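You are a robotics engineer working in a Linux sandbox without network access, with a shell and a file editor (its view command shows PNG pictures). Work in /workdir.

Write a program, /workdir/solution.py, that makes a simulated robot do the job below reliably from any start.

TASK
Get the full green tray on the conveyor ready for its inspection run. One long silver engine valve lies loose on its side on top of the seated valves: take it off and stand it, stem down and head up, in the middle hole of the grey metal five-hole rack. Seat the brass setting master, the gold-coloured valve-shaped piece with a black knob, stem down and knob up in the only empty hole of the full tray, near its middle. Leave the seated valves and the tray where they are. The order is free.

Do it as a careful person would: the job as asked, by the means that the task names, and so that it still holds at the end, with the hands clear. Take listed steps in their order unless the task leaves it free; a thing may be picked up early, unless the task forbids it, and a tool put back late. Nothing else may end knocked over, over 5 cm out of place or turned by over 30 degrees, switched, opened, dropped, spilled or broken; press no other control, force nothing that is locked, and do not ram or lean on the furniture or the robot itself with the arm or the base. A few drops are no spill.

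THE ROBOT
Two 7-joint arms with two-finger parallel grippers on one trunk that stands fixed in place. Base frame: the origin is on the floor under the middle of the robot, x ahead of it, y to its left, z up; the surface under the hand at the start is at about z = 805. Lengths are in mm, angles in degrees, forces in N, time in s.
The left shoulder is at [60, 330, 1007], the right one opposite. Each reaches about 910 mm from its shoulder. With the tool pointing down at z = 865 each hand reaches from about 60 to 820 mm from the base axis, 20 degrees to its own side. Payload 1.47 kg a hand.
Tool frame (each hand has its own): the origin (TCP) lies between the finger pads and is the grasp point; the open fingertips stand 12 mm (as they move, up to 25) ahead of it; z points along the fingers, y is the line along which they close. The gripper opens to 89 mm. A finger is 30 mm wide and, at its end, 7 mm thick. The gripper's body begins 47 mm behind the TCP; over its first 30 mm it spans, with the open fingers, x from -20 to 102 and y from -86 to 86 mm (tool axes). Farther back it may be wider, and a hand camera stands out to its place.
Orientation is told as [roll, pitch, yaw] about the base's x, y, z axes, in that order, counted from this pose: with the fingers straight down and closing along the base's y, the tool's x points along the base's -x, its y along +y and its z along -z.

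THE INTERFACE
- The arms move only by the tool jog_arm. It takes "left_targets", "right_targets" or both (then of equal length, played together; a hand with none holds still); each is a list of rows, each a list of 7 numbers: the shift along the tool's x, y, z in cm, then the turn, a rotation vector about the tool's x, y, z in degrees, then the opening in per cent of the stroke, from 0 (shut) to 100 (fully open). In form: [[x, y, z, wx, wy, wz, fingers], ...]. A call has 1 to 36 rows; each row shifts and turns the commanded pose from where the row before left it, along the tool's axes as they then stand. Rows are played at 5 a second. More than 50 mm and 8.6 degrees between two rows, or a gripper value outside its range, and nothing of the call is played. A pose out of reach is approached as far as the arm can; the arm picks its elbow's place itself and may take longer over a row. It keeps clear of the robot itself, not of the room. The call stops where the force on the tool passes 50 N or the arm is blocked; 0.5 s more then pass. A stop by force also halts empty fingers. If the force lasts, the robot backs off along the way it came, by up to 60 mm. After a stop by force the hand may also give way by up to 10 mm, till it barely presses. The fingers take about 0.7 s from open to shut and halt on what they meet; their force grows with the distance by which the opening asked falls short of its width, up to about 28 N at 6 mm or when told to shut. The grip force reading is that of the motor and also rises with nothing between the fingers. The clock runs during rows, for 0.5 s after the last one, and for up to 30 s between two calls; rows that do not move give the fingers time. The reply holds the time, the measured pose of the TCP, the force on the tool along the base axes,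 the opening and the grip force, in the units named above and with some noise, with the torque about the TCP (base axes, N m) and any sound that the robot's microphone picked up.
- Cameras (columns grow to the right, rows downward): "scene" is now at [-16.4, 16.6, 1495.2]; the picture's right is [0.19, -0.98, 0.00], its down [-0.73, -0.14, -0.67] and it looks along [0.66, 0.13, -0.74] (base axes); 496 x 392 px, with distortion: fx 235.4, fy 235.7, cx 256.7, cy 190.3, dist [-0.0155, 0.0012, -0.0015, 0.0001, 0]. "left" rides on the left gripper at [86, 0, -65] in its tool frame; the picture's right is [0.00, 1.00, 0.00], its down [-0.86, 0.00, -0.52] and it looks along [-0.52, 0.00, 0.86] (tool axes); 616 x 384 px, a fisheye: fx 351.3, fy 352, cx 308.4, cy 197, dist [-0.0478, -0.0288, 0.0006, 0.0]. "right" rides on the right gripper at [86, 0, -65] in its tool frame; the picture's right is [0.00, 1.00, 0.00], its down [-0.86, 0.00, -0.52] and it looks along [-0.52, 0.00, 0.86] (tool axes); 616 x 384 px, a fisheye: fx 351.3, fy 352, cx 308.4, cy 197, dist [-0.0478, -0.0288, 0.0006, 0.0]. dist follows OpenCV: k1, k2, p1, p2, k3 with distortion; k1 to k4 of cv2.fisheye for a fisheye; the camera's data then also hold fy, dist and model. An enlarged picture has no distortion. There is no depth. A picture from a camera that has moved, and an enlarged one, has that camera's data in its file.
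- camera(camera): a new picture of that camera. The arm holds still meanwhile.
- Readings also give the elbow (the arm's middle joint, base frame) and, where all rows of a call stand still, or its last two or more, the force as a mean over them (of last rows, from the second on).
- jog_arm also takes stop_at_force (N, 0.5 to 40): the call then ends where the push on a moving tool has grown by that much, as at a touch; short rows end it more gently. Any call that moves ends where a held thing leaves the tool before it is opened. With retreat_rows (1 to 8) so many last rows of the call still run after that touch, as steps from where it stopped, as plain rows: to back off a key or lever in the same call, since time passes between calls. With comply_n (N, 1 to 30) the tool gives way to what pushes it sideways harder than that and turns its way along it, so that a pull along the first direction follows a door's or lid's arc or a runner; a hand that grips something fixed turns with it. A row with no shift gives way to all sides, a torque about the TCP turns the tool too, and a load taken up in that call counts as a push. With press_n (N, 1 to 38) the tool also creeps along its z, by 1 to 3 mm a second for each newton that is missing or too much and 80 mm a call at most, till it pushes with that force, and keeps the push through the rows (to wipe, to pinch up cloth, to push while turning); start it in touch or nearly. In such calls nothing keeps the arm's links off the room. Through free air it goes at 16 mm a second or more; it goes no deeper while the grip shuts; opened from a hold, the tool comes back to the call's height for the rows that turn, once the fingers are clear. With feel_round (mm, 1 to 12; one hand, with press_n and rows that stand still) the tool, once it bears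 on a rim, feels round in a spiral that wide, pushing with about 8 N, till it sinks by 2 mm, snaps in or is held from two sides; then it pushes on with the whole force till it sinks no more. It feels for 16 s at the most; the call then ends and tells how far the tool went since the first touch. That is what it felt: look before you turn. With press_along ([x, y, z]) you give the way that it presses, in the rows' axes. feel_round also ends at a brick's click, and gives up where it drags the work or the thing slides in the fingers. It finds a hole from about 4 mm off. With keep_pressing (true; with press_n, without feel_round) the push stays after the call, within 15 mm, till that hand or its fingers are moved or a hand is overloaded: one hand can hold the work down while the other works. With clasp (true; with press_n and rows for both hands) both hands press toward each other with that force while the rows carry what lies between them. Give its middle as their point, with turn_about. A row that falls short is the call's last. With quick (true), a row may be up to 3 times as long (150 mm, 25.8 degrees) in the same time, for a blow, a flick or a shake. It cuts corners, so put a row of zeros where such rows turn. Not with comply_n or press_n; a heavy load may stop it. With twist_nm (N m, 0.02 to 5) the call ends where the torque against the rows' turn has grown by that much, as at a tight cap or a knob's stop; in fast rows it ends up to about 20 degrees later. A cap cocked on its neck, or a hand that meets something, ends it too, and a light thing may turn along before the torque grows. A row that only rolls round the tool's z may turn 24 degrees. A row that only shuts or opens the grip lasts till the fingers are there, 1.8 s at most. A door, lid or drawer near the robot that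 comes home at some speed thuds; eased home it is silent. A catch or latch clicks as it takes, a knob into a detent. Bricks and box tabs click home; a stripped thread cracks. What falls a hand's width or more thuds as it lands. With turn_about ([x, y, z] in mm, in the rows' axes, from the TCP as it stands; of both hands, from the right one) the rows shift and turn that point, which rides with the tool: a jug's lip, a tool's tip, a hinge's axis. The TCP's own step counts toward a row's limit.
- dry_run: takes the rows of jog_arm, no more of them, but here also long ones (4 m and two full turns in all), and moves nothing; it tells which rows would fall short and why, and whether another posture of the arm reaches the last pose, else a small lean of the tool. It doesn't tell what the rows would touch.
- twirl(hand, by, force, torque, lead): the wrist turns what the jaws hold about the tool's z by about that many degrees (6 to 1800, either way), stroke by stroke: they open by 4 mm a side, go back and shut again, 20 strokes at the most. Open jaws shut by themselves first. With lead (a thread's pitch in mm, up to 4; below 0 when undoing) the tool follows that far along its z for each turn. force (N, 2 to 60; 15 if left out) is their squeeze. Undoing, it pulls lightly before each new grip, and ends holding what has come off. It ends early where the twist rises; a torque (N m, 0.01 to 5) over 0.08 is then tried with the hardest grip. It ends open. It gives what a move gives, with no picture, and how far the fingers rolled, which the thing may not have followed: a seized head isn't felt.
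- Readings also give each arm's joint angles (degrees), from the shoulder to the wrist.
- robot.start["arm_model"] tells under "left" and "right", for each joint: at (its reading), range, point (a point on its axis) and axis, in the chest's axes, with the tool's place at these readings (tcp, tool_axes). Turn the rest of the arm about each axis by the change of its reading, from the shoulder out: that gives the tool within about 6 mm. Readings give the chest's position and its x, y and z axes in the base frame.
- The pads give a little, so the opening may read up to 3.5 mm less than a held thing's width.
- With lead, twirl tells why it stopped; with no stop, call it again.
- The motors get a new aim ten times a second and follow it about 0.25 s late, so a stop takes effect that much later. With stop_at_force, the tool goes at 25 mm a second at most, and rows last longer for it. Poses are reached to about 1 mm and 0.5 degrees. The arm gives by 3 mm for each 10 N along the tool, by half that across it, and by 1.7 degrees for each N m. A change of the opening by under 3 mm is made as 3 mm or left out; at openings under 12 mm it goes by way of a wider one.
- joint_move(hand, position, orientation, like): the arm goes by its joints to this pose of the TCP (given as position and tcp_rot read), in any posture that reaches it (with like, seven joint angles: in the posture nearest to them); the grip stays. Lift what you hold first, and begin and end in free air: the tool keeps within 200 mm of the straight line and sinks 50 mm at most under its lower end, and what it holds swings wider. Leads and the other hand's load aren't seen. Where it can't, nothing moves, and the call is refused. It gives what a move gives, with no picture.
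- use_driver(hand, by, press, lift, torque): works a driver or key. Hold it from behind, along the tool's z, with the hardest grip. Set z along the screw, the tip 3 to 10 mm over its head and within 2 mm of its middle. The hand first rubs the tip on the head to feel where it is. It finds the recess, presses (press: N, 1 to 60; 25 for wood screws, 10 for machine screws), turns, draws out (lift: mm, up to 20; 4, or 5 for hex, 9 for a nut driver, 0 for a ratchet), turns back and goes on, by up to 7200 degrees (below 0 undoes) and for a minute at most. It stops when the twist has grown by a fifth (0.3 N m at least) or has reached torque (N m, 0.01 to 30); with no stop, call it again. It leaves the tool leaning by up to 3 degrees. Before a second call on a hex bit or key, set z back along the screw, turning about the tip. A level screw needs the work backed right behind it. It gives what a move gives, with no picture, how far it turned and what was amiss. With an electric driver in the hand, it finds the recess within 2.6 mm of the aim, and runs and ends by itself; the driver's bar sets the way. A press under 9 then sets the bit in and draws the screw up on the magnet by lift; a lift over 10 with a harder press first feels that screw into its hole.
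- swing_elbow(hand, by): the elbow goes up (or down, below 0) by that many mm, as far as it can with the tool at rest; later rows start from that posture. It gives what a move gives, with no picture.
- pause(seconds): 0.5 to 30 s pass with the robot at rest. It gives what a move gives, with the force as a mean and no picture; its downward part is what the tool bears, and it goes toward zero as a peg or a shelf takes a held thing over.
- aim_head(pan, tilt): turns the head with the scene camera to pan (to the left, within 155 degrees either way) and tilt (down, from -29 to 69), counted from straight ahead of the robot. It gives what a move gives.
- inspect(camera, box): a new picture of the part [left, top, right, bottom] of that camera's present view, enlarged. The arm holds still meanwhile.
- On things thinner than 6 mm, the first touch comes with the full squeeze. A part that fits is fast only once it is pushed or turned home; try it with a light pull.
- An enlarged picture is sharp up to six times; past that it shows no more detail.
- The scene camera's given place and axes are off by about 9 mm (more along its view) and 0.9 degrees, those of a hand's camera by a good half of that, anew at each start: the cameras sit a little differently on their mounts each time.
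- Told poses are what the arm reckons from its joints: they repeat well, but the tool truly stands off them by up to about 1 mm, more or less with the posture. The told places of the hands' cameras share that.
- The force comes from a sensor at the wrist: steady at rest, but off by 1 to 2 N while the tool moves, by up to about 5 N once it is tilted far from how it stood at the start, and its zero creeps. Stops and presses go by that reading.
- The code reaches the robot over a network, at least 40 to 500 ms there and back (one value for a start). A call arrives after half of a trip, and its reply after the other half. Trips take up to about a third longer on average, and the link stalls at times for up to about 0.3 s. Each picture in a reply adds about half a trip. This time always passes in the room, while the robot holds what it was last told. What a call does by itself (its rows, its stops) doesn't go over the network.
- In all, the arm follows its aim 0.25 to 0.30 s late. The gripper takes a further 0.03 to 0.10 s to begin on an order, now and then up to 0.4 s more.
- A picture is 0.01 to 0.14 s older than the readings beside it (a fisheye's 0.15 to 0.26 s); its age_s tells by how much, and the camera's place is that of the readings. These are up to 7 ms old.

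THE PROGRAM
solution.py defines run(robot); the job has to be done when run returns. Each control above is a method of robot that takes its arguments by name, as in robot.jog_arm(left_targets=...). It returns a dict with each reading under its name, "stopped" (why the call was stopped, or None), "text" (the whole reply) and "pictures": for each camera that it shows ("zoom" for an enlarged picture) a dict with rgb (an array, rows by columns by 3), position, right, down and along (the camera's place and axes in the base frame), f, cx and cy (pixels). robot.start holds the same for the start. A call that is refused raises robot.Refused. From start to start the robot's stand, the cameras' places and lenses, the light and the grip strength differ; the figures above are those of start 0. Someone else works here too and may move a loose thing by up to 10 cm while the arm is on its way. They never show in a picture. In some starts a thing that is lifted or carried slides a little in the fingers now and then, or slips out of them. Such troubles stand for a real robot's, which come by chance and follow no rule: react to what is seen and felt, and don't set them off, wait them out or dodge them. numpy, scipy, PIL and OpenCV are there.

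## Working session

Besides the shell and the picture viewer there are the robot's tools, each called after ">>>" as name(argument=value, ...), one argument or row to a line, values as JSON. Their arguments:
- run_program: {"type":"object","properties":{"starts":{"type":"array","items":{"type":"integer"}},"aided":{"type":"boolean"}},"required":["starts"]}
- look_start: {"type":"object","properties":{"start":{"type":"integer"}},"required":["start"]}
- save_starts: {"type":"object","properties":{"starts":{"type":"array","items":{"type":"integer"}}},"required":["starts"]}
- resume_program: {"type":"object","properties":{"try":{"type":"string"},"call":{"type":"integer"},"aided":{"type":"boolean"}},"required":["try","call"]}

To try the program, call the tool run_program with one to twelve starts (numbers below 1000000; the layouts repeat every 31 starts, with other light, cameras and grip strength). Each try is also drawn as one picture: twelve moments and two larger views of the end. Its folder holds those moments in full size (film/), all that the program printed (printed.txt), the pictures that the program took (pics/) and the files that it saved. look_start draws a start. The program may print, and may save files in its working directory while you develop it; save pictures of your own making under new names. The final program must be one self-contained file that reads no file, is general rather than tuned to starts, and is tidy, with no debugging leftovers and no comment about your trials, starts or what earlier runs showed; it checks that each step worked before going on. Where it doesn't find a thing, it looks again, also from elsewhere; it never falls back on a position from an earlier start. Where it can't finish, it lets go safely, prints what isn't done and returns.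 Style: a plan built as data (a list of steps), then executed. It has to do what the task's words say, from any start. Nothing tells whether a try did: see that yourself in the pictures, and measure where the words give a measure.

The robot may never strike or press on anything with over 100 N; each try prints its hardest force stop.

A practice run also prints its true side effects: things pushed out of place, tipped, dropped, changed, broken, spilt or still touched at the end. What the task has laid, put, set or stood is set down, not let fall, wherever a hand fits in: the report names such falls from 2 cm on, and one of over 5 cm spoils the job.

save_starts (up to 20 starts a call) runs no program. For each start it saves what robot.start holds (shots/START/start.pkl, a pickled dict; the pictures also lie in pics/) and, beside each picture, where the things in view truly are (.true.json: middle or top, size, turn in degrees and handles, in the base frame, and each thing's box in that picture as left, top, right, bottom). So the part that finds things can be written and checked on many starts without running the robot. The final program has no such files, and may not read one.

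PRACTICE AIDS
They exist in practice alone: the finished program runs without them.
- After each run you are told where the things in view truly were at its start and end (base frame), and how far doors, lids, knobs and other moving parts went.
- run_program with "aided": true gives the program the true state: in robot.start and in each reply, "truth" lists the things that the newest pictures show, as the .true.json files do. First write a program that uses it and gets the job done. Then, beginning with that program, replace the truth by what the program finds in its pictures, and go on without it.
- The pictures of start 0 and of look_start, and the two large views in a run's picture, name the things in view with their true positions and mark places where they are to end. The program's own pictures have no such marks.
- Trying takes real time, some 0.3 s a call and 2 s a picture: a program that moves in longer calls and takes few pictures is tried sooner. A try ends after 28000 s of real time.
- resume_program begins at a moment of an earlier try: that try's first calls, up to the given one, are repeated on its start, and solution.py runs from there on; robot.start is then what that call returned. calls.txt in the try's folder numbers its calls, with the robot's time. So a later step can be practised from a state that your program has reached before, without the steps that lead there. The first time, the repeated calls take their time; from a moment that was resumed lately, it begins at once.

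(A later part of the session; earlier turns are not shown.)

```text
truly, at the start (base frame, mm): long engine valve middle [720.0, -5.0, 938.0], turned 180.0 degrees; third rack hole top [265.0, -325.0, 813.0], turned 0.0 degrees; brass setting master middle [310.0, 170.0, 814.0], turned 0.0 degrees; gauge power button middle [405.0, -227.0, 857.0], slid to -0.0 (shut 0.0, open 4.0); gauge set button middle [405.0, -273.0, 857.0], slid to -0.0 (shut 0.0, open 4.0); leak tester flap middle [523.0, -410.0, 1016.0], turned to 100.0 degrees (shut 0.0, open 100.0); outfeed out button middle [528.0, 110.0, 865.0], slid to -0.0 (shut 0.0, open 4.0); outfeed in button middle [528.0, 155.0, 865.0], slid to -0.0 (shut 0.0, open 4.0); belt stop button middle [528.0, 65.0, 865.0], slid to -0.0 (shut 0.0, open 4.0); conveyor emergency stop middle [522.0, -100.0, 893.0], slid to 0.0 (shut 0.0, open 8.0); infeed out button middle [528.0, 200.0, 865.0], slid to -0.0 (shut 0.0, open 4.0); tray clamp switch middle [528.0, 15.0, 872.0], turned to 0.0 degrees (shut 0.0, open 90.0); infeed in button middle [528.0, 245.0, 865.0], slid to -0.0 (shut 0.0, open 4.0); engine valve middle [629.0, 135.0, 882.0], turned 0.0 degrees; valve sample rack middle [265.0, -325.0, 826.0], turned 0.0 degrees; engine valve middle [629.0, 88.0, 882.0], turned 0.0 degrees
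truly, at the end (base frame, mm): long engine valve middle [262.0, -329.0, 868.0], turned 165.0 degrees; third rack hole top [265.0, -325.0, 813.0], turned 0.0 degrees; brass setting master middle [769.0, 87.0, 891.0], turned 66.0 degrees; first clamp rod middle [546.0, 437.0, 874.0], slid to -0.0 (shut 0.0, open 32.0); reject bin middle [280.0, -600.0, 835.0], turned 2.0 degrees; infeed in button middle [528.0, 245.0, 865.0], slid to -0.0 (shut 0.0, open 4.0); engine valve middle [629.0, 370.0, 882.0], turned 0.0 degrees; leak tester flap middle [523.0, -410.0, 1016.0], turned to 100.0 degrees (shut 0.0, open 100.0); engine valve middle [629.0, 323.0, 882.0], turned 0.0 degrees; infeed out button middle [528.0, 200.0, 865.0], slid to -0.0 (shut 0.0, open 4.0); rework bin middle [280.0, -720.0, 835.0], turned -3.0 degrees; engine valve middle [652.0, 347.0, 882.0], turned 0.0 degrees; engine valve middle [629.0, 276.0, 882.0], turned 0.0 degrees; leak test button middle [395.0, -440.0, 851.0], slid to -0.0 (shut 0.0, open 4.0); engine valve middle [652.0, 300.0, 882.0], turned 0.0 degrees; magnetic lifter middle [363.0, -504.0, 814.0], turned 80.0 degrees
truly, parts that move: gauge power button slides from 0 (shut) to 4 (open) mm: -0 at the start, -0 to -0 on the way, -0 at the end; gauge set button slides from 0 (shut) to 4 (open) mm: -0 at the start, -0 to -0 on the way, -0 at the end; leak tester flap turns from 0 (shut) to 100 (open) degrees: 100 at the start, 100 to 100 on the way, 100 at the end; outfeed out button slides from 0 (shut) to 4 (open) mm: -0 at the start, -0 to -0 on the way, -0 at the end; outfeed in button slides from 0 (shut) to 4 (open) mm: -0 at the start, -0 to -0 on the way, -0 at the end; belt stop button slides from 0 (shut) to 4 (open) mm: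 -0 at the start, -0 to -0 on the way, -0 at the end; conveyor emergency stop slides from 0 (shut) to 8 (open) mm: 0 at the start, 0 to 0 on the way, 0 at the end; infeed out button slides from 0 (shut) to 4 (open) mm: -0 at the start, -0 to -0 on the way, -0 at the end
Trying to stand the loose valve in the rack's middle hole: the long valve slipped out of the fingers.
Trying to stand the loose valve in the rack's middle hole: the long valve slipped out of the fingers.
Done.

start 123: the program ran to its end; ended at 559 s after 269 calls; force stops 0; side effects: none; picture: runs/030_start123/film.png
truly, at the start (base frame, mm): long engine valve middle [720.0, -5.0, 938.0], turned 180.0 degrees; third rack hole top [265.0, -325.0, 813.0], turned 0.0 degrees; brass setting master middle [310.0, 170.0, 814.0], turned 0.0 degrees; outfeed in button middle [528.0, 155.0, 865.0], slid to -0.0 (shut 0.0, open 4.0); infeed out button middle [528.0, 200.0, 865.0], slid to -0.0 (shut 0.0, open 4.0); outfeed out button middle [528.0, 110.0, 865.0], slid to -0.0 (shut 0.0, open 4.0); infeed in button middle [528.0, 245.0, 865.0], slid to -0.0 (shut 0.0, open 4.0); belt stop button middle [528.0, 65.0, 865.0], slid to -0.0 (shut 0.0, open 4.0); tray clamp switch middle [528.0, 15.0, 872.0], turned to 0.0 degrees (shut 0.0, open 90.0); engine valve middle [629.0, 135.0, 882.0], turned 0.0 degrees; engine valve middle [629.0, 182.0, 882.0], turned 0.0 degrees; gauge power button middle [405.0, -227.0, 857.0], slid to -0.0 (shut 0.0, open 4.0); leak tester flap middle [523.0, -410.0, 1016.0], turned to 100.0 degrees (shut 0.0, open 100.0); engine valve middle [629.0, 88.0, 882.0], turned 0.0 degrees; engine valve middle [629.0, 229.0, 882.0], turned 0.0 degrees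; power switch middle [528.0, -40.0, 872.0], turned to 90.0 degrees (shut 0.0, open 90.0)
truly, at the end (base frame, mm): long engine valve middle [261.0, -321.0, 868.0], turned -150.0 degrees; third rack hole top [265.0, -325.0, 813.0], turned 0.0 degrees; brass setting master middle [768.0, 89.0, 891.0], turned 56.0 degrees; first clamp rod middle [546.0, 437.0, 874.0], slid to -0.0 (shut 0.0, open 32.0); reject bin middle [280.0, -600.0, 835.0], turned 2.0 degrees; infeed in button middle [528.0, 245.0, 865.0], slid to -0.0 (shut 0.0, open 4.0); engine valve middle [629.0, 370.0, 882.0], turned 0.0 degrees; leak tester flap middle [523.0, -410.0, 1016.0], turned to 100.0 degrees (shut 0.0, open 100.0); engine valve middle [629.0, 323.0, 882.0], turned 0.0 degrees; infeed out button middle [528.0, 200.0, 865.0], slid to -0.0 (shut 0.0, open 4.0); engine valve middle [652.0, 347.0, 882.0], turned 0.0 degrees; rework bin middle [280.0, -720.0, 835.0], turned -3.0 degrees; engine valve middle [629.0, 276.0, 882.0], turned 0.0 degrees; leak test button middle [395.0, -440.0, 851.0], slid to -0.0 (shut 0.0, open 4.0); engine valve middle [652.0, 300.0, 882.0], turned 0.0 degrees; magnetic lifter middle [363.0, -504.0, 814.0], turned 80.0 degrees
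truly, parts that move: outfeed in button slides from 0 (shut) to 4 (open) mm: -0 at the start, -0 to -0 on the way, -0 at the end; infeed out button slides from 0 (shut) to 4 (open) mm: -0 at the start, -0 to -0 on the way, -0 at the end; outfeed out button slides from 0 (shut) to 4 (open) mm: -0 at the start, -0 to -0 on the way, -0 at the end; infeed in button slides from 0 (shut) to 4 (open) mm: -0 at the start, -0 to -0 on the way, -0 at the end; belt stop button slides from 0 (shut) to 4 (open) mm: -0 at the start, -0 to -0 on the way, -0 at the end; tray clamp switch turns from 0 (shut) to 90 (open) degrees: 0 at the start, 0 to 0 on the way, 0 at the end; gauge power button slides from 0 (shut) to 4 (open) mm: -0 at the start, -0 to -0 on the way, -0 at the end; leak tester flap turns from 0 (shut) to 100 (open) degrees: 100 at the start, 100 to 100 on the way, 100 at the end
Done.

start 124: the program ran to its end; ended at 619 s after 308 calls; force stops 0; side effects: none; picture: runs/030_start124/film.png
truly, at the start (base frame, mm): long engine valve middle [770.0, 45.0, 938.0], turned 180.0 degrees; third rack hole top [315.0, -275.0, 813.0], turned 0.0 degrees; brass setting master middle [360.0, 220.0, 814.0], turned 0.0 degrees; gauge power button middle [455.0, -177.0, 857.0], slid to -0.0 (shut 0.0, open 4.0); gauge set button middle [455.0, -223.0, 857.0], slid to -0.0 (shut 0.0, open 4.0); valve sample rack middle [315.0, -275.0, 826.0], turned 0.0 degrees; leak tester flap middle [573.0, -360.0, 1016.0], turned to 100.0 degrees (shut 0.0, open 100.0); conveyor emergency stop middle [572.0, -50.0, 893.0], slid to 0.0 (shut 0.0, open 8.0); leak test button middle [445.0, -390.0, 851.0], slid to -0.0 (shut 0.0, open 4.0); power switch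 middle [578.0, 10.0, 872.0], turned to 90.0 degrees (shut 0.0, open 90.0); outfeed out button middle [578.0, 160.0, 865.0], slid to -0.0 (shut 0.0, open 4.0); outfeed in button middle [578.0, 205.0, 865.0], slid to -0.0 (shut 0.0, open 4.0); belt stop button middle [578.0, 115.0, 865.0], slid to -0.0 (shut 0.0, open 4.0); tray clamp switch middle [578.0, 65.0, 872.0], turned to 0.0 degrees (shut 0.0, open 90.0); infeed out button middle [578.0, 250.0, 865.0], slid to -0.0 (shut 0.0, open 4.0); infeed in button middle [578.0, 295.0, 865.0], slid to -0.0 (shut 0.0, open 4.0)
truly, at the end (base frame, mm): long engine valve middle [311.0, -273.0, 868.0], turned 32.0 degrees; third rack hole top [315.0, -275.0, 813.0], turned 0.0 degrees; brass setting master middle [818.0, 140.0, 891.0], turned 53.0 degrees; first clamp rod middle [596.0, 487.0, 874.0], slid to -0.0 (shut 0.0, open 32.0); reject bin middle [330.0, -550.0, 835.0], turned 2.0 degrees; infeed in button middle [578.0, 295.0, 865.0], slid to -0.0 (shut 0.0, open 4.0); rework bin middle [330.0, -670.0, 835.0], turned -3.0 degrees; infeed out button middle [578.0, 250.0, 865.0], slid to -0.0 (shut 0.0, open 4.0); engine valve middle [679.0, 420.0, 882.0], turned 0.0 degrees; engine valve middle [679.0, 373.0, 882.0], turned 0.0 degrees; outfeed in button middle [578.0, 205.0, 865.0], slid to -0.0 (shut 0.0, open 4.0); engine valve middle [679.0, 326.0, 882.0], turned 0.0 degrees; engine valve middle [702.0, 397.0, 882.0], turned 0.0 degrees; engine valve middle [679.0, 279.0, 882.0], turned 0.0 degrees; engine valve middle [702.0, 350.0, 882.0], turned 0.0 degrees; magnetic lifter middle [413.0, -454.0, 814.0], turned 80.0 degrees
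truly, parts that move: gauge power button slides from 0 (shut) to 4 (open) mm: -0 at the start, -0 to -0 on the way, -0 at the end; gauge set button slides from 0 (shut) to 4 (open) mm: -0 at the start, -0 to -0 on the way, -0 at the end; leak tester flap turns from 0 (shut) to 100 (open) degrees: 100 at the start, 100 to 100 on the way, 100 at the end; conveyor emergency stop slides from 0 (shut) to 8 (open) mm: 0 at the start, 0 to 0 on the way, 0 at the end; leak test button slides from 0 (shut) to 4 (open) mm: -0 at the start, -0 to -0 on the way, -0 at the end; power switch turns from 0 (shut) to 90 (open) degrees: 90 at the start, 90 to 90 on the way, 90 at the end; outfeed out button slides from 0 (shut) to 4 (open) mm: -0 at the start, -0 to -0 on the way, -0 at the end; outfeed in button slides from 0 (shut) to 4 (open) mm: -0 at the start, -0 to -0 on the way, -0 at the end
Done.

start 125: the program ran to its end; ended at 568 s after 305 calls; force stops 0; side effects: none; picture: runs/030_start125/film.png
truly, at the start (base frame, mm): long engine valve middle [770.0, -5.0, 938.0], turned 180.0 degrees; third rack hole top [315.0, -325.0, 813.0], turned 0.0 degrees; brass setting master middle [360.0, 170.0, 814.0], turned 0.0 degrees; gauge power button middle [455.0, -227.0, 857.0], slid to -0.0 (shut 0.0, open 4.0); gauge set button middle [455.0, -273.0, 857.0], slid to -0.0 (shut 0.0, open 4.0); conveyor emergency stop middle [572.0, -100.0, 893.0], slid to 0.0 (shut 0.0, open 8.0); leak tester flap middle [573.0, -410.0, 1016.0], turned to 100.0 degrees (shut 0.0, open 100.0); valve sample rack middle [315.0, -325.0, 826.0], turned 0.0 degrees; power switch middle [578.0, -40.0, 872.0], turned to 90.0 degrees (shut 0.0, open 90.0);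 outfeed out button middle [578.0, 110.0, 865.0], slid to -0.0 (shut 0.0, open 4.0); belt stop button middle [578.0, 65.0, 865.0], slid to -0.0 (shut 0.0, open 4.0); outfeed in button middle [578.0, 155.0, 865.0], slid to -0.0 (shut 0.0, open 4.0); tray clamp switch middle [578.0, 15.0, 872.0], turned to 0.0 degrees (shut 0.0, open 90.0); infeed out button middle [578.0, 200.0, 865.0], slid to -0.0 (shut 0.0, open 4.0); infeed in button middle [578.0, 245.0, 865.0], slid to -0.0 (shut 0.0, open 4.0); leak test button middle [445.0, -440.0, 851.0], slid to -0.0 (shut 0.0, open 4.0)
truly, at the end (base frame, mm): long engine valve middle [318.0, -327.0, 868.0], turned 124.0 degrees; third rack hole top [315.0, -325.0, 813.0], turned 0.0 degrees; brass setting master middle [819.0, 89.0, 891.0], turned 63.0 degrees; first clamp rod middle [596.0, 437.0, 874.0], slid to -0.0 (shut 0.0, open 32.0); reject bin middle [330.0, -600.0, 835.0], turned 2.0 degrees; infeed in button middle [578.0, 245.0, 865.0], slid to -0.0 (shut 0.0, open 4.0); rework bin middle [330.0, -720.0, 835.0], turned -3.0 degrees; engine valve middle [679.0, 370.0, 882.0], turned 0.0 degrees; infeed out button middle [578.0, 200.0, 865.0], slid to -0.0 (shut 0.0, open 4.0); leak tester flap middle [573.0, -410.0, 1016.0], turned to 100.0 degrees (shut 0.0, open 100.0); engine valve middle [679.0, 323.0, 882.0], turned 0.0 degrees; leak test button middle [445.0, -440.0, 851.0], slid to -0.0 (shut 0.0, open 4.0); magnetic lifter middle [413.0, -504.0, 814.0], turned 80.0 degrees; engine valve middle [679.0, 276.0, 882.0], turned 0.0 degrees; engine valve middle [702.0, 347.0, 882.0], turned 0.0 degrees; outfeed in button middle [578.0, 155.0, 865.0], slid to -0.0 (shut 0.0, open 4.0)
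truly, parts that move: gauge power button slides from 0 (shut) to 4 (open) mm: -0 at the start, -0 to -0 on the way, -0 at the end; gauge set button slides from 0 (shut) to 4 (open) mm: -0 at the start, -0 to -0 on the way, -0 at the end; conveyor emergency stop slides from 0 (shut) to 8 (open) mm: 0 at the start, 0 to 0 on the way, 0 at the end; leak tester flap turns from 0 (shut) to 100 (open) degrees: 100 at the start, 100 to 100 on the way, 100 at the end; power switch turns from 0 (shut) to 90 (open) degrees: 90 at the start, 90 to 90 on the way, 90 at the end; outfeed out button slides from 0 (shut) to 4 (open) mm: -0 at the start, -0 to -0 on the way, -0 at the end; belt stop button slides from 0 (shut) to 4 (open) mm: -0 at the start, -0 to -0 on the way, -0 at the end; outfeed in button slides from 0 (shut) to 4 (open) mm: -0 at the start, -0 to -0 on the way, -0 at the end
Trying to stand the loose valve in the rack's middle hole: the long valve slipped out of the fingers.
Done.

start 126: the program ran to its end; ended at 1044 s after 484 calls; force stops 0; side effects: none; picture: runs/030_start126/film.png
truly, at the start (base frame, mm): long engine valve middle [720.0, -5.0, 938.0], turned 180.0 degrees; third rack hole top [265.0, -325.0, 813.0], turned 0.0 degrees; brass setting master middle [310.0, 170.0, 814.0], turned 0.0 degrees; gauge power button middle [405.0, -227.0, 857.0], slid to -0.0 (shut 0.0, open 4.0); gauge set button middle [405.0, -273.0, 857.0], slid to -0.0 (shut 0.0, open 4.0); leak tester flap middle [523.0, -410.0, 1016.0], turned to 100.0 degrees (shut 0.0, open 100.0); conveyor emergency stop middle [522.0, -100.0, 893.0], slid to 0.0 (shut 0.0, open 8.0); valve sample rack middle [265.0, -325.0, 826.0], turned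 0.0 degrees; outfeed in button middle [528.0, 155.0, 865.0], slid to -0.0 (shut 0.0, open 4.0); outfeed out button middle [528.0, 110.0, 865.0], slid to -0.0 (shut 0.0, open 4.0); power switch middle [528.0, -40.0, 872.0], turned to 90.0 degrees (shut 0.0, open 90.0); infeed out button middle [528.0, 200.0, 865.0], slid to -0.0 (shut 0.0, open 4.0); belt stop button middle [528.0, 65.0, 865.0], slid to -0.0 (shut 0.0, open 4.0); infeed in button middle [528.0, 245.0, 865.0], slid to -0.0 (shut 0.0, open 4.0); tray clamp switch middle [528.0, 15.0, 872.0], turned to 0.0 degrees (shut 0.0, open 90.0); leak test button middle [395.0, -440.0, 851.0], slid to -0.0 (shut 0.0, open 4.0)
truly, at the end (base frame, mm): long engine valve middle [264.0, -321.0, 868.0], turned -178.0 degrees; third rack hole top [265.0, -325.0, 813.0], turned 0.0 degrees; brass setting master middle [769.0, 88.0, 891.0], turned 162.0 degrees; first clamp rod middle [546.0, 437.0, 874.0], slid to -0.0 (shut 0.0, open 32.0); reject bin middle [280.0, -600.0, 835.0], turned 2.0 degrees; infeed in button middle [528.0, 245.0, 865.0], slid to -0.0 (shut 0.0, open 4.0); engine valve middle [629.0, 370.0, 882.0], turned 0.0 degrees; leak tester flap middle [523.0, -410.0, 1016.0], turned to 100.0 degrees (shut 0.0, open 100.0); engine valve middle [629.0, 323.0, 882.0], turned 0.0 degrees; infeed out button middle [528.0, 200.0, 865.0], slid to -0.0 (shut 0.0, open 4.0); engine valve middle [652.0, 347.0, 882.0], turned 0.0 degrees; engine valve middle [629.0, 276.0, 882.0], turned 0.0 degrees; rework bin middle [280.0, -720.0, 835.0], turned -3.0 degrees; leak test button middle [395.0, -440.0, 851.0], slid to -0.0 (shut 0.0, open 4.0); engine valve middle [652.0, 300.0, 882.0], turned 0.0 degrees;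 magnetic lifter middle [363.0, -504.0, 814.0], turned 80.0 degrees
truly, parts that move: gauge power button slides from 0 (shut) to 4 (open) mm: -0 at the start, -0 to -0 on the way, -0 at the end; gauge set button slides from 0 (shut) to 4 (open) mm: -0 at the start, -0 to -0 on the way, -0 at the end; leak tester flap turns from 0 (shut) to 100 (open) degrees: 100 at the start, 100 to 100 on the way, 100 at the end; conveyor emergency stop slides from 0 (shut) to 8 (open) mm: 0 at the start, 0 to 0 on the way, 0 at the end; outfeed in button slides from 0 (shut) to 4 (open) mm: -0 at the start, -0 to -0 on the way, -0 at the end; outfeed out button slides from 0 (shut) to 4 (open) mm: -0 at the start, -0 to -0 on the way, -0 at the end; power switch turns from 0 (shut) to 90 (open) degrees: 90 at the start, 90 to 90 on the way, 90 at the end; infeed out button slides from 0 (shut) to 4 (open) mm: -0 at the start, -0 to -0 on the way, -0 at the end
Trying to stand the loose valve in the rack's middle hole: the long valve slipped out of the fingers.
Trying to seat the brass master in the tray's empty hole: the brass master slipped out of the fingers.
Trying to seat the brass master in the tray's empty hole: the fingers shut to 0.0 mm, not on the brass master.
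Trying to seat the brass master in the tray's empty hole: the brass master slipped out of the fingers.
Done.

start 127: the program ran to its end; ended at 681 s after 352 calls; force stops 0; side effects: none; picture: runs/030_start127/film.png
truly, at the start (base frame, mm): long engine valve middle [770.0, 45.0, 938.0], turned 180.0 degrees; third rack hole top [315.0, -275.0, 813.0], turned 0.0 degrees; brass setting master middle [360.0, 220.0, 814.0], turned 0.0 degrees; outfeed in button middle [578.0, 205.0, 865.0], slid to -0.0 (shut 0.0, open 4.0); infeed out button middle [578.0, 250.0, 865.0], slid to -0.0 (shut 0.0, open 4.0); outfeed out button middle [578.0, 160.0, 865.0], slid to -0.0 (shut 0.0, open 4.0); infeed in button middle [578.0, 295.0, 865.0], slid to -0.0 (shut 0.0, open 4.0); belt stop button middle [578.0, 115.0, 865.0], slid to -0.0 (shut 0.0, open 4.0); gauge power button middle [455.0, -177.0, 857.0], slid to -0.0 (shut 0.0, open 4.0); gauge set button middle [455.0, -223.0, 857.0], slid to -0.0 (shut 0.0, open 4.0); leak tester flap middle [573.0, -360.0, 1016.0], turned to 100.0 degrees (shut 0.0, open 100.0); tray clamp switch middle [578.0, 65.0, 872.0], turned to 0.0 degrees (shut 0.0, open 90.0); engine valve middle [679.0, 232.0, 882.0], turned 0.0 degrees; engine valve middle [679.0, 185.0, 882.0], turned 0.0 degrees; engine valve middle [679.0, 279.0, 882.0], turned 0.0 degrees; engine valve middle [679.0, 138.0, 882.0], turned 0.0 degrees
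truly, at the end (base frame, mm): long engine valve middle [316.0, -271.0, 868.0], turned 160.0 degrees; third rack hole top [315.0, -275.0, 813.0], turned 0.0 degrees; brass setting master middle [819.0, 139.0, 891.0], turned 57.0 degrees; first clamp rod middle [596.0, 487.0, 874.0], slid to -0.0 (shut 0.0, open 32.0); reject bin middle [330.0, -550.0, 835.0], turned 2.0 degrees; infeed in button middle [578.0, 295.0, 865.0], slid to -0.0 (shut 0.0, open 4.0); rework bin middle [330.0, -670.0, 835.0], turned -3.0 degrees; infeed out button middle [578.0, 250.0, 865.0], slid to -0.0 (shut 0.0, open 4.0); engine valve middle [679.0, 420.0, 882.0], turned 0.0 degrees; engine valve middle [679.0, 373.0, 882.0], turned 0.0 degrees; outfeed in button middle [578.0, 205.0, 865.0], slid to -0.0 (shut 0.0, open 4.0); engine valve middle [679.0, 326.0, 882.0], turned 0.0 degrees; engine valve middle [702.0, 397.0, 882.0], turned 0.0 degrees; engine valve middle [679.0, 279.0, 882.0], turned 0.0 degrees; engine valve middle [702.0, 350.0, 882.0], turned 0.0 degrees; magnetic lifter middle [413.0, -454.0, 814.0], turned 80.0 degrees
truly, parts that move: outfeed in button slides from 0 (shut) to 4 (open) mm: -0 at the start, -0 to -0 on the way, -0 at the end; infeed out button slides from 0 (shut) to 4 (open) mm: -0 at the start, -0 to -0 on the way, -0 at the end; outfeed out button slides from 0 (shut) to 4 (open) mm: -0 at the start, -0 to -0 on the way, -0 at the end; infeed in button slides from 0 (shut) to 4 (open) mm: -0 at the start, -0 to -0 on the way, -0 at the end; belt stop button slides from 0 (shut) to 4 (open) mm: -0 at the start, -0 to -0 on the way, -0 at the end; gauge power button slides from 0 (shut) to 4 (open) mm: -0 at the start, -0 to -0 on the way, -0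 at the end; gauge set button slides from 0 (shut) to 4 (open) mm: -0 at the start, -0 to -0 on the way, -0 at the end; leak tester flap turns from 0 (shut) to 100 (open) degrees: 100 at the start, 100 to 100 on the way, 100 at the end
Trying to seat the brass master in the tray's empty hole: it found no way there; nothing moved.
Done.

start 128: the program ran to its end; ended at 546 s after 276 calls; force stops 0; side effects: none; picture: runs/030_start128/film.png
truly, at the start (base frame, mm): long engine valve middle [770.0, -5.0, 938.0], turned 180.0 degrees; third rack hole top [315.0, -325.0, 813.0], turned 0.0 degrees; brass setting master middle [360.0, 170.0, 814.0], turned 0.0 degrees; gauge power button middle [455.0, -227.0, 857.0], slid to -0.0 (shut 0.0, open 4.0); outfeed out button middle [578.0, 110.0, 865.0], slid to -0.0 (shut 0.0, open 4.0); outfeed in button middle [578.0, 155.0, 865.0], slid to -0.0 (shut 0.0, open 4.0); gauge set button middle [455.0, -273.0, 857.0], slid to -0.0 (shut 0.0, open 4.0); belt stop button middle [578.0, 65.0, 865.0], slid to -0.0 (shut 0.0, open 4.0); infeed out button middle [578.0, 200.0, 865.0], slid to -0.0 (shut 0.0, open 4.0); tray clamp switch middle [578.0, 15.0, 872.0], turned to 0.0 degrees (shut 0.0, open 90.0); infeed in button middle [578.0, 245.0, 865.0], slid to -0.0 (shut 0.0, open 4.0); leak tester flap middle [573.0, -410.0, 1016.0], turned to 100.0 degrees (shut 0.0, open 100.0); power switch middle [578.0, -40.0, 872.0], turned to 90.0 degrees (shut 0.0, open 90.0); conveyor emergency stop middle [572.0, -100.0, 893.0], slid to 0.0 (shut 0.0, open 8.0); valve sample rack middle [315.0, -325.0, 826.0], turned 0.0 degrees; engine valve middle [679.0, 135.0, 882.0], turned 0.0 degrees
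truly, at the end (base frame, mm): long engine valve middle [311.0, -322.0, 868.0], turned 95.0 degrees; third rack hole top [315.0, -325.0, 813.0], turned 0.0 degrees; brass setting master middle [818.0, 90.0, 891.0], turned 53.0 degrees; first clamp rod middle [596.0, 437.0, 874.0], slid to -0.0 (shut 0.0, open 32.0); reject bin middle [330.0, -600.0, 835.0], turned 2.0 degrees; infeed in button middle [578.0, 245.0, 865.0], slid to -0.0 (shut 0.0, open 4.0); rework bin middle [330.0, -720.0, 835.0], turned -3.0 degrees; engine valve middle [679.0, 370.0, 882.0], turned 0.0 degrees; leak tester flap middle [573.0, -410.0, 1016.0], turned to 100.0 degrees (shut 0.0, open 100.0); infeed out button middle [578.0, 200.0, 865.0], slid to -0.0 (shut 0.0, open 4.0); engine valve middle [679.0, 323.0, 882.0], turned 0.0 degrees; leak test button middle [445.0, -440.0, 851.0], slid to -0.0 (shut 0.0, open 4.0); magnetic lifter middle [413.0, -504.0, 814.0], turned 80.0 degrees; engine valve middle [679.0, 276.0, 882.0], turned 0.0 degrees; engine valve middle [702.0, 347.0, 882.0], turned 0.0 degrees; outfeed in button middle [578.0, 155.0, 865.0], slid to -0.0 (shut 0.0, open 4.0)
truly, parts that move: gauge power button slides from 0 (shut) to 4 (open) mm: -0 at the start, -0 to -0 on the way, -0 at the end; outfeed out button slides from 0 (shut) to 4 (open) mm: -0 at the start, -0 to -0 on the way, -0 at the end; outfeed in button slides from 0 (shut) to 4 (open) mm: -0 at the start, -0 to -0 on the way, -0 at the end; gauge set button slides from 0 (shut) to 4 (open) mm: -0 at the start, -0 to -0 on the way, -0 at the end; belt stop button slides from 0 (shut) to 4 (open) mm: -0 at the start, -0 to -0 on the way, -0 at the end; infeed out button slides from 0 (shut) to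 4 (open) mm: -0 at the start, -0 to -0 on the way, -0 at the end; tray clamp switch turns from 0 (shut) to 90 (open) degrees: 0 at the start, 0 to 0 on the way, 0 at the end; infeed in button slides from 0 (shut) to 4 (open) mm: -0 at the start, -0 to -0 on the way, -0 at the end
Done.

start 129: the program ran to its end; ended at 680 s after 326 calls; force stops 0; side effects: none; picture: runs/030_start129/film.png
truly, at the start (base frame, mm): long engine valve middle [720.0, -5.0, 938.0], turned 180.0 degrees; third rack hole top [265.0, -325.0, 813.0], turned 0.0 degrees; brass setting master middle [310.0, 170.0, 814.0], turned 0.0 degrees; conveyor emergency stop middle [522.0, -100.0, 893.0], slid to 0.0 (shut 0.0, open 8.0); outfeed out button middle [528.0, 110.0, 865.0], slid to -0.0 (shut 0.0, open 4.0); outfeed in button middle [528.0, 155.0, 865.0], slid to -0.0 (shut 0.0, open 4.0); gauge power button middle [405.0, -227.0, 857.0], slid to -0.0 (shut 0.0, open 4.0); belt stop button middle [528.0, 65.0, 865.0], slid to -0.0 (shut 0.0, open 4.0); infeed out button middle [528.0, 200.0, 865.0], slid to -0.0 (shut 0.0, open 4.0); tray clamp switch middle [528.0, 15.0, 872.0], turned to 0.0 degrees (shut 0.0, open 90.0); infeed in button middle [528.0, 245.0, 865.0], slid to -0.0 (shut 0.0, open 4.0); gauge set button middle [405.0, -273.0, 857.0], slid to -0.0 (shut 0.0, open 4.0); leak tester flap middle [523.0, -410.0, 1016.0], turned to 100.0 degrees (shut 0.0, open 100.0); engine valve middle [629.0, 135.0, 882.0], turned 0.0 degrees; power switch middle [528.0, -40.0, 872.0], turned to 90.0 degrees (shut 0.0, open 90.0); engine valve middle [629.0, 88.0, 882.0], turned 0.0 degrees
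truly, at the end (base frame, mm): long engine valve middle [261.0, -326.0, 868.0], turned 76.0 degrees; third rack hole top [265.0, -325.0, 813.0], turned 0.0 degrees; brass setting master middle [768.0, 89.0, 891.0], turned 67.0 degrees; first clamp rod middle [546.0, 437.0, 874.0], slid to -0.0 (shut 0.0, open 32.0); reject bin middle [280.0, -600.0, 835.0], turned 2.0 degrees; infeed in button middle [528.0, 245.0, 865.0], slid to -0.0 (shut 0.0, open 4.0); engine valve middle [629.0, 370.0, 882.0], turned 0.0 degrees; leak tester flap middle [523.0, -410.0, 1016.0], turned to 100.0 degrees (shut 0.0, open 100.0); engine valve middle [629.0, 323.0, 882.0], turned 0.0 degrees; infeed out button middle [528.0, 200.0, 865.0], slid to -0.0 (shut 0.0, open 4.0); engine valve middle [652.0, 347.0, 882.0], turned 0.0 degrees; engine valve middle [629.0, 276.0, 882.0], turned 0.0 degrees; rework bin middle [280.0, -720.0, 835.0], turned -3.0 degrees; leak test button middle [395.0, -440.0, 851.0], slid to -0.0 (shut 0.0, open 4.0); engine valve middle [652.0, 300.0, 882.0], turned 0.0 degrees; magnetic lifter middle [363.0, -504.0, 814.0], turned 80.0 degrees
truly, parts that move: conveyor emergency stop slides from 0 (shut) to 8 (open) mm: 0 at the start, 0 to 0 on the way, 0 at the end; outfeed out button slides from 0 (shut) to 4 (open) mm: -0 at the start, -0 to -0 on the way, -0 at the end; outfeed in button slides from 0 (shut) to 4 (open) mm: -0 at the start, -0 to -0 on the way, -0 at the end; gauge power button slides from 0 (shut) to 4 (open) mm: -0 at the start, -0 to -0 on the way, -0 at the end; belt stop button slides from 0 (shut) to 4 (open) mm: -0 at the start, -0 to -0 on the way, -0 at the end; infeed out button slides from 0 (shut) to 4 (open) mm: -0 at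 the start, -0 to -0 on the way, -0 at the end; tray clamp switch turns from 0 (shut) to 90 (open) degrees: 0 at the start, 0 to 0 on the way, 0 at the end; infeed in button slides from 0 (shut) to 4 (open) mm: -0 at the start, -0 to -0 on the way, -0 at the end
Trying to stand the loose valve in the rack's middle hole: the long valve slipped out of the fingers.
Trying to stand the loose valve in the rack's middle hole: the long valve slipped out of the fingers.
Done.

start 130: the program ran to its end; ended at 566 s after 306 calls; force stops 0; side effects: none; picture: runs/030_start130/film.png
truly, at the start (base frame, mm): long engine valve middle [770.0, 45.0, 938.0], turned 180.0 degrees; third rack hole top [315.0, -275.0, 813.0], turned 0.0 degrees; brass setting master middle [360.0, 220.0, 814.0], turned 0.0 degrees; gauge power button middle [455.0, -177.0, 857.0], slid to -0.0 (shut 0.0, open 4.0); gauge set button middle [455.0, -223.0, 857.0], slid to -0.0 (shut 0.0, open 4.0); conveyor emergency stop middle [572.0, -50.0, 893.0], slid to 0.0 (shut 0.0, open 8.0); power switch middle [578.0, 10.0, 872.0], turned to 90.0 degrees (shut 0.0, open 90.0); valve sample rack middle [315.0, -275.0, 826.0], turned 0.0 degrees; leak tester flap middle [573.0, -360.0, 1016.0], turned to 100.0 degrees (shut 0.0, open 100.0); tray clamp switch middle [578.0, 65.0, 872.0], turned to 0.0 degrees (shut 0.0, open 90.0); engine valve middle [679.0, -3.0, 882.0], turned 0.0 degrees; belt stop button middle [578.0, 115.0, 865.0], slid to -0.0 (shut 0.0, open 4.0); outfeed out button middle [578.0, 160.0, 865.0], slid to -0.0 (shut 0.0, open 4.0); outfeed in button middle [578.0, 205.0, 865.0], slid to -0.0 (shut 0.0, open 4.0); engine valve middle [702.0, -26.0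, 882.0], turned 0.0 degrees; engine valve middle [679.0, 44.0, 882.0], turned 0.0 degrees
truly, at the end (base frame, mm): long engine valve middle [311.0, -274.0, 868.0], turned 11.0 degrees; third rack hole top [315.0, -275.0, 813.0], turned 0.0 degrees; brass setting master middle [819.0, 139.0, 891.0], turned 55.0 degrees; first clamp rod middle [596.0, 487.0, 874.0], slid to -0.0 (shut 0.0, open 32.0); reject bin middle [330.0, -550.0, 835.0], turned 2.0 degrees; infeed in button middle [578.0, 295.0, 865.0], slid to -0.0 (shut 0.0, open 4.0); rework bin middle [330.0, -670.0, 835.0], turned -3.0 degrees; infeed out button middle [578.0, 250.0, 865.0], slid to -0.0 (shut 0.0, open 4.0); engine valve middle [679.0, 420.0, 882.0], turned 0.0 degrees; engine valve middle [679.0, 373.0, 882.0], turned 0.0 degrees; outfeed in button middle [578.0, 205.0, 865.0], slid to -0.0 (shut 0.0, open 4.0); engine valve middle [679.0, 326.0, 882.0], turned 0.0 degrees; engine valve middle [702.0, 397.0, 882.0], turned 0.0 degrees; engine valve middle [679.0, 279.0, 882.0], turned 0.0 degrees; engine valve middle [702.0, 350.0, 882.0], turned 0.0 degrees; magnetic lifter middle [413.0, -454.0, 814.0], turned 80.0 degrees
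truly, parts that move: gauge power button slides from 0 (shut) to 4 (open) mm: -0 at the start, -0 to -0 on the way, -0 at the end; gauge set button slides from 0 (shut) to 4 (open) mm: -0 at the start, -0 to -0 on the way, -0 at the end; conveyor emergency stop slides from 0 (shut) to 8 (open) mm: 0 at the start, 0 to 0 on the way, 0 at the end; power switch turns from 0 (shut) to 90 (open) degrees: 90 at the start, 90 to 90 on the way, 90 at the end; leak tester flap turns from 0 (shut) to 100 (open) degrees: 100 at the start, 100 to 100 on the way, 100 at the end; tray clamp switch turns from 0 (shut) to 90 (open) degrees: 0 at the start, 0 to 0 on the way, 0 at the end; belt stop button slides from 0 (shut) to 4 (open) mm: -0 at the start, -0 to -0 on the way, -0 at the end; outfeed out button slides from 0 (shut) to 4 (open) mm: -0 at the start, -0 to -0 on the way, -0 at the end
Done.
```

```bash
cd /workdir; md5sum solution.py; wc -l solution.py; cp solution.py dev/good_030.py; ls runs | tail -14; ls runs/030_start126
```

```text
411960620dec68d5c25152716485d0c2  solution.py
1596 solution.py
029_start107
029_start118
030_start119
030_start120
030_start121
030_start122
030_start123
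030_start124
030_start125
030_start126
030_start127
030_start128
030_start129
030_start130
calls.txt
film
film.png
pics
printed.txt
solution.py
```

```bash
cd /workdir; for s in 120 122 125 126 127 129; do echo "== $s"; cat runs/030_start$s/printed.txt | tail -25; done
```

```text
== 120
Trying to stand the loose valve in the rack's middle hole: the long valve slipped out of the fingers.
Trying to stand the loose valve in the rack's middle hole: the long valve slipped out of the fingers.
Trying to stand the loose valve in the rack's middle hole: the long valve slipped out of the fingers.
Trying to seat the brass master in the tray's empty hole: the brass master slipped out of the fingers.
Trying to seat the brass master in the tray's empty hole: the brass master slipped out of the fingers.
Trying to seat the brass master in the tray's empty hole: the brass master slipped out of the fingers.
Trying to seat the brass master in the tray's empty hole: the brass master slipped out of the fingers.
Done.
== 122
Trying to stand the loose valve in the rack's middle hole: the long valve slipped out of the fingers.
Trying to stand the loose valve in the rack's middle hole: the long valve slipped out of the fingers.
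Done.
== 125
Trying to stand the loose valve in the rack's middle hole: the long valve slipped out of the fingers.
Done.
== 126
Trying to stand the loose valve in the rack's middle hole: the long valve slipped out of the fingers.
Trying to seat the brass master in the tray's empty hole: the brass master slipped out of the fingers.
Trying to seat the brass master in the tray's empty hole: the fingers shut to 0.0 mm, not on the brass master.
Trying to seat the brass master in the tray's empty hole: the brass master slipped out of the fingers.
Done.
== 127
Trying to seat the brass master in the tray's empty hole: it found no way there; nothing moved.
Done.
== 129
Trying to stand the loose valve in the rack's middle hole: the long valve slipped out of the fingers.
Trying to stand the loose valve in the rack's middle hole: the long valve slipped out of the fingers.
Done.
```

View /workdir/runs/030_start126/film.png

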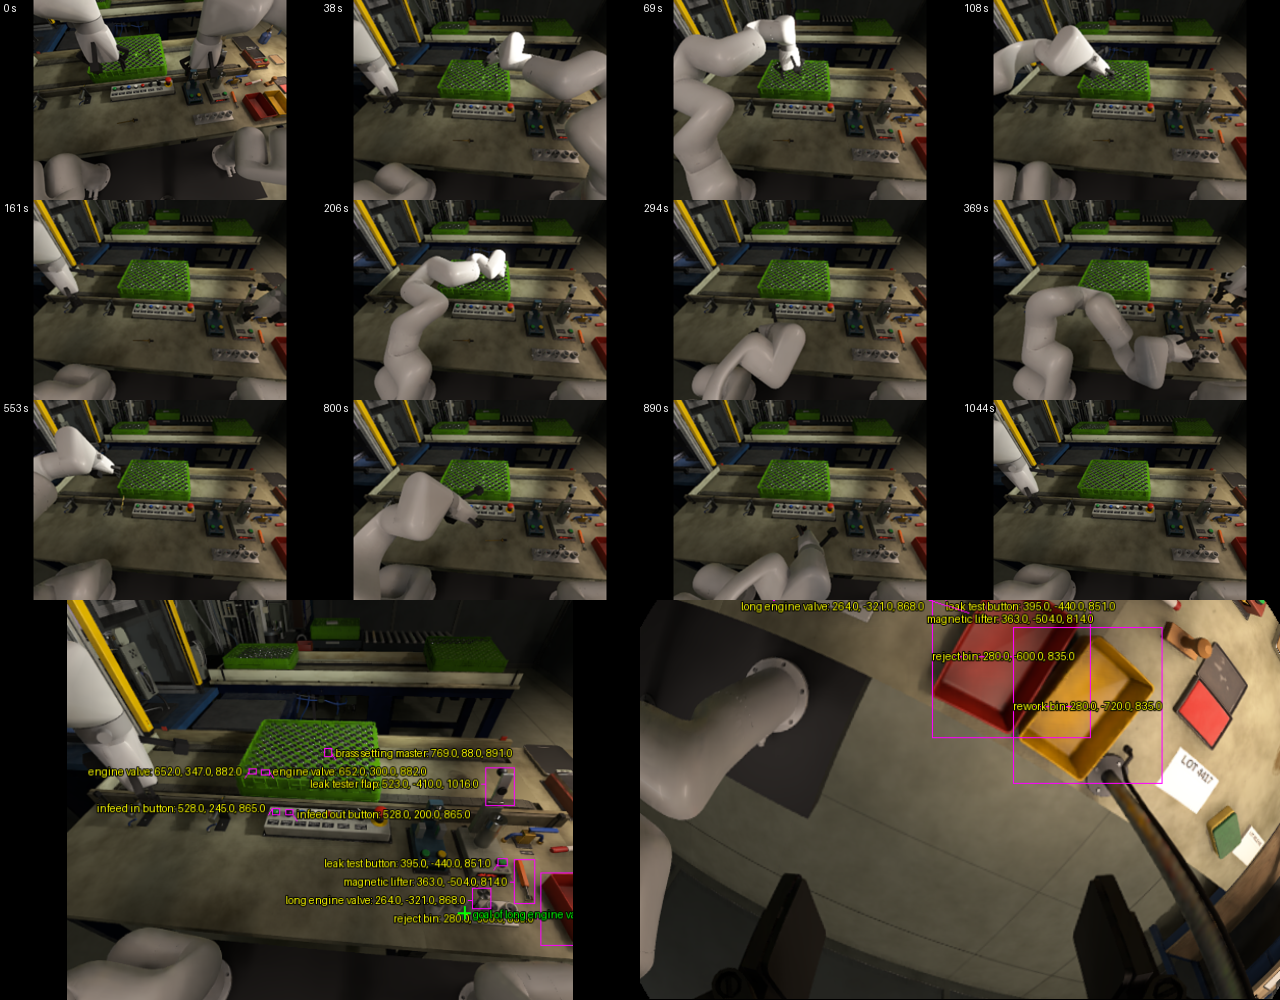

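View /workdir/runs/030_start120/film.png

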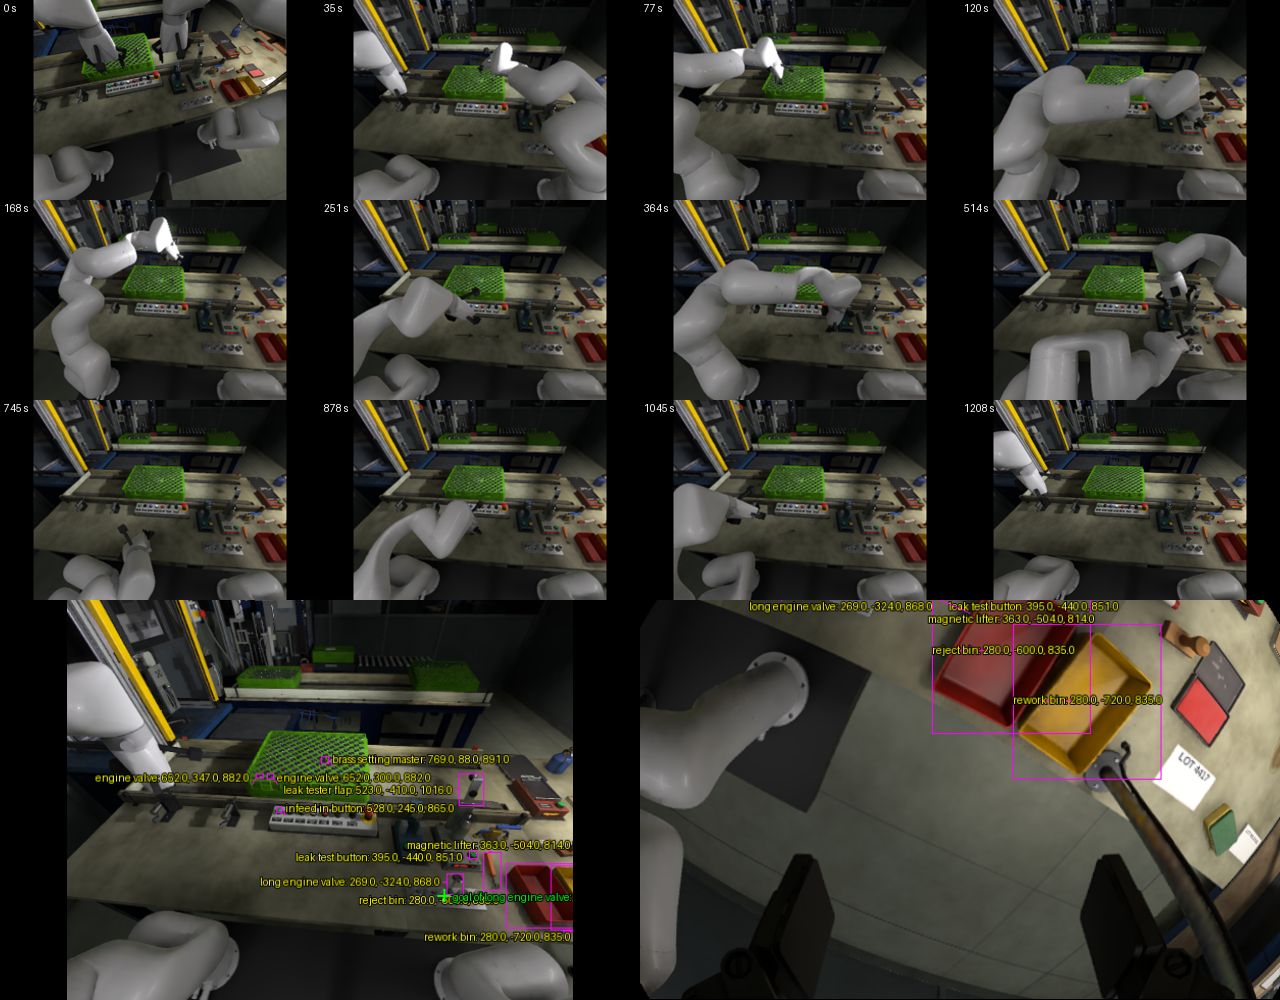

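```bash
cd /workdir; cmp solution.py runs/030_start126/solution.py && echo same; grep -nE "open\(|pickle|truth|\.json|imwrite|np\.save|np\.load|start [0-9]|run [0-9]|TODO|debug" solution.py; python3 -c "import ast;ast.parse(open('solution.py').read());print('parses')"; grep -nE "^(import|from) " solution.py; tail -60 solution.py
```

```text
same
parses
6:import copy
7:from collections import namedtuple
8:from functools import lru_cache, partial
9:from itertools import product
11:import cv2
12:import numpy as np
13:from scipy import fft, ndimage, optimize
14:from scipy.spatial import cKDTree
15:from scipy.spatial.transform import Rotation
        rig = self.rig
        if rig.lost:
            self.last_seen[rig.lost.part], rig.lost = rig.lost.middle, None
        if not rig.held:
            if rig.fingers[WORKER] < STROKE:
                rig.set_fingers(max(rig.fingers[WORKER], 12.0))
                self.withdraw(OVER_TRAY)
            self.park(WORKER)
        self.troubled = False

    def finish(self):
        if self.rig.held:
            self.lay_down()
        self.clear_hands()


# ---------------------------------------------------------------- the plan

Step = namedtuple("Step", "aim action arguments tries vital")

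STAND_VALVE = Step("stand the loose valve in the rack's middle hole", Job.place, (VALVE, Job.find_rack), 6, False)
SEAT_MASTER = Step("seat the brass master in the tray's empty hole", Job.place, (MASTER, Job.find_hole), 6, False)
PLAN = [
    Step("find the tray", Job.survey, (), 3, True),
    Step("calibrate the right camera", Job.calibrate, (WATCHER,), 3, True),
    Step("calibrate the left camera", Job.calibrate, (WORKER,), 3, True),
    Step("look the bench over", Job.record_bench, (), 3, True),
    Step("find a bare place on the bench", Job.find_rest, (), 3, True),
    Step("look for a way round the controls", Job.find_gap, (), 3, True),
    STAND_VALVE,
    SEAT_MASTER,
    STAND_VALVE._replace(tries=3),      # only a look, if it still stands
    Step("move the hands clear", Job.finish, (), 3, False),
]


def attempt(job, step):
    """Tries a step till it works or its tries are used up; says whether it worked."""
    used = 0
    while used < step.tries:
        try:
            if job.troubled:
                job.recover()
            step.action(job, *step.arguments)
            return True
        except (Trouble, job.rig.robot.Refused, ValueError, IndexError) as trouble:
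            print(f"Trying to {step.aim}: {trouble}.")
            job.troubled = True
            used += 0.25 if isinstance(trouble, Slip) else 1
    return False


def run(robot):
    job, done = Job(robot), {step.aim: False for step in PLAN}
    for step in PLAN:
        done[step.aim] = attempt(job, step)
        if step.vital and not done[step.aim]:
            break
    undone = [aim for aim in done if not done[aim]]
    print("Not done: " + "; ".join(undone) + "." if undone else "Done.")
```

```bash
cd /workdir; ls runs/030_start126/film; ls runs/030_start126/pics | tail -8; python3 - <<'E'
from PIL import Image
import glob
f=sorted(glob.glob('runs/030_start126/film/*'))
for x in f[-3:]:
    print(x, Image.open(x).size)
E
```

```text
00_0s.png
01_38s.png
02_69s.png
03_108s.png
04_161s.png
05_206s.png
06_294s.png
07_369s.png
08_553s.png
09_800s.png
10_890s.png
11_1044s.png
519_zoom.json
519_zoom.png
523_zoom.json
523_zoom.png
527_zoom.json
527_zoom.png
532_zoom.json
532_zoom.png
runs/030_start126/film/09_800s.png (640, 400)
runs/030_start126/film/10_890s.png (640, 400)
runs/030_start126/film/11_1044s.png (640, 400)
```

```bash
cd /workdir; python3 - <<'E'
from PIL import Image, ImageDraw
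import glob, numpy as np
out=Image.new('RGB',(4*320,3*240))
for i,s in enumerate(range(119,131)):
    f=sorted(glob.glob(f'runs/030_start{s}/film/*'))[-1]
    im=Image.open(f).convert('RGB').crop((420,250,548,346)).resize((320,240),Image.LANCZOS)
    a=np.asarray(im).astype(float); a=255*(a/255)**0.7
    im=Image.fromarray(a.astype('uint8')); ImageDraw.Draw(im).text((4,4),str(s),fill=(255,255,0))
    out.paste(im,((i%4)*320,(i//4)*240))
out.save('dev/end_racks_030.png')
z=sorted(glob.glob('runs/030_start126/pics/*_zoom.png'))[-4:]
o=Image.new('RGB',(1280,800))
for i,f in enumerate(z):
    im=Image.open(f).convert('RGB'); im.thumbnail((640,400)); o.paste(im,((i%2)*640,(i//2)*400))
o.save('dev/end_zooms_030.png')
E
```

```text
(no output)
```

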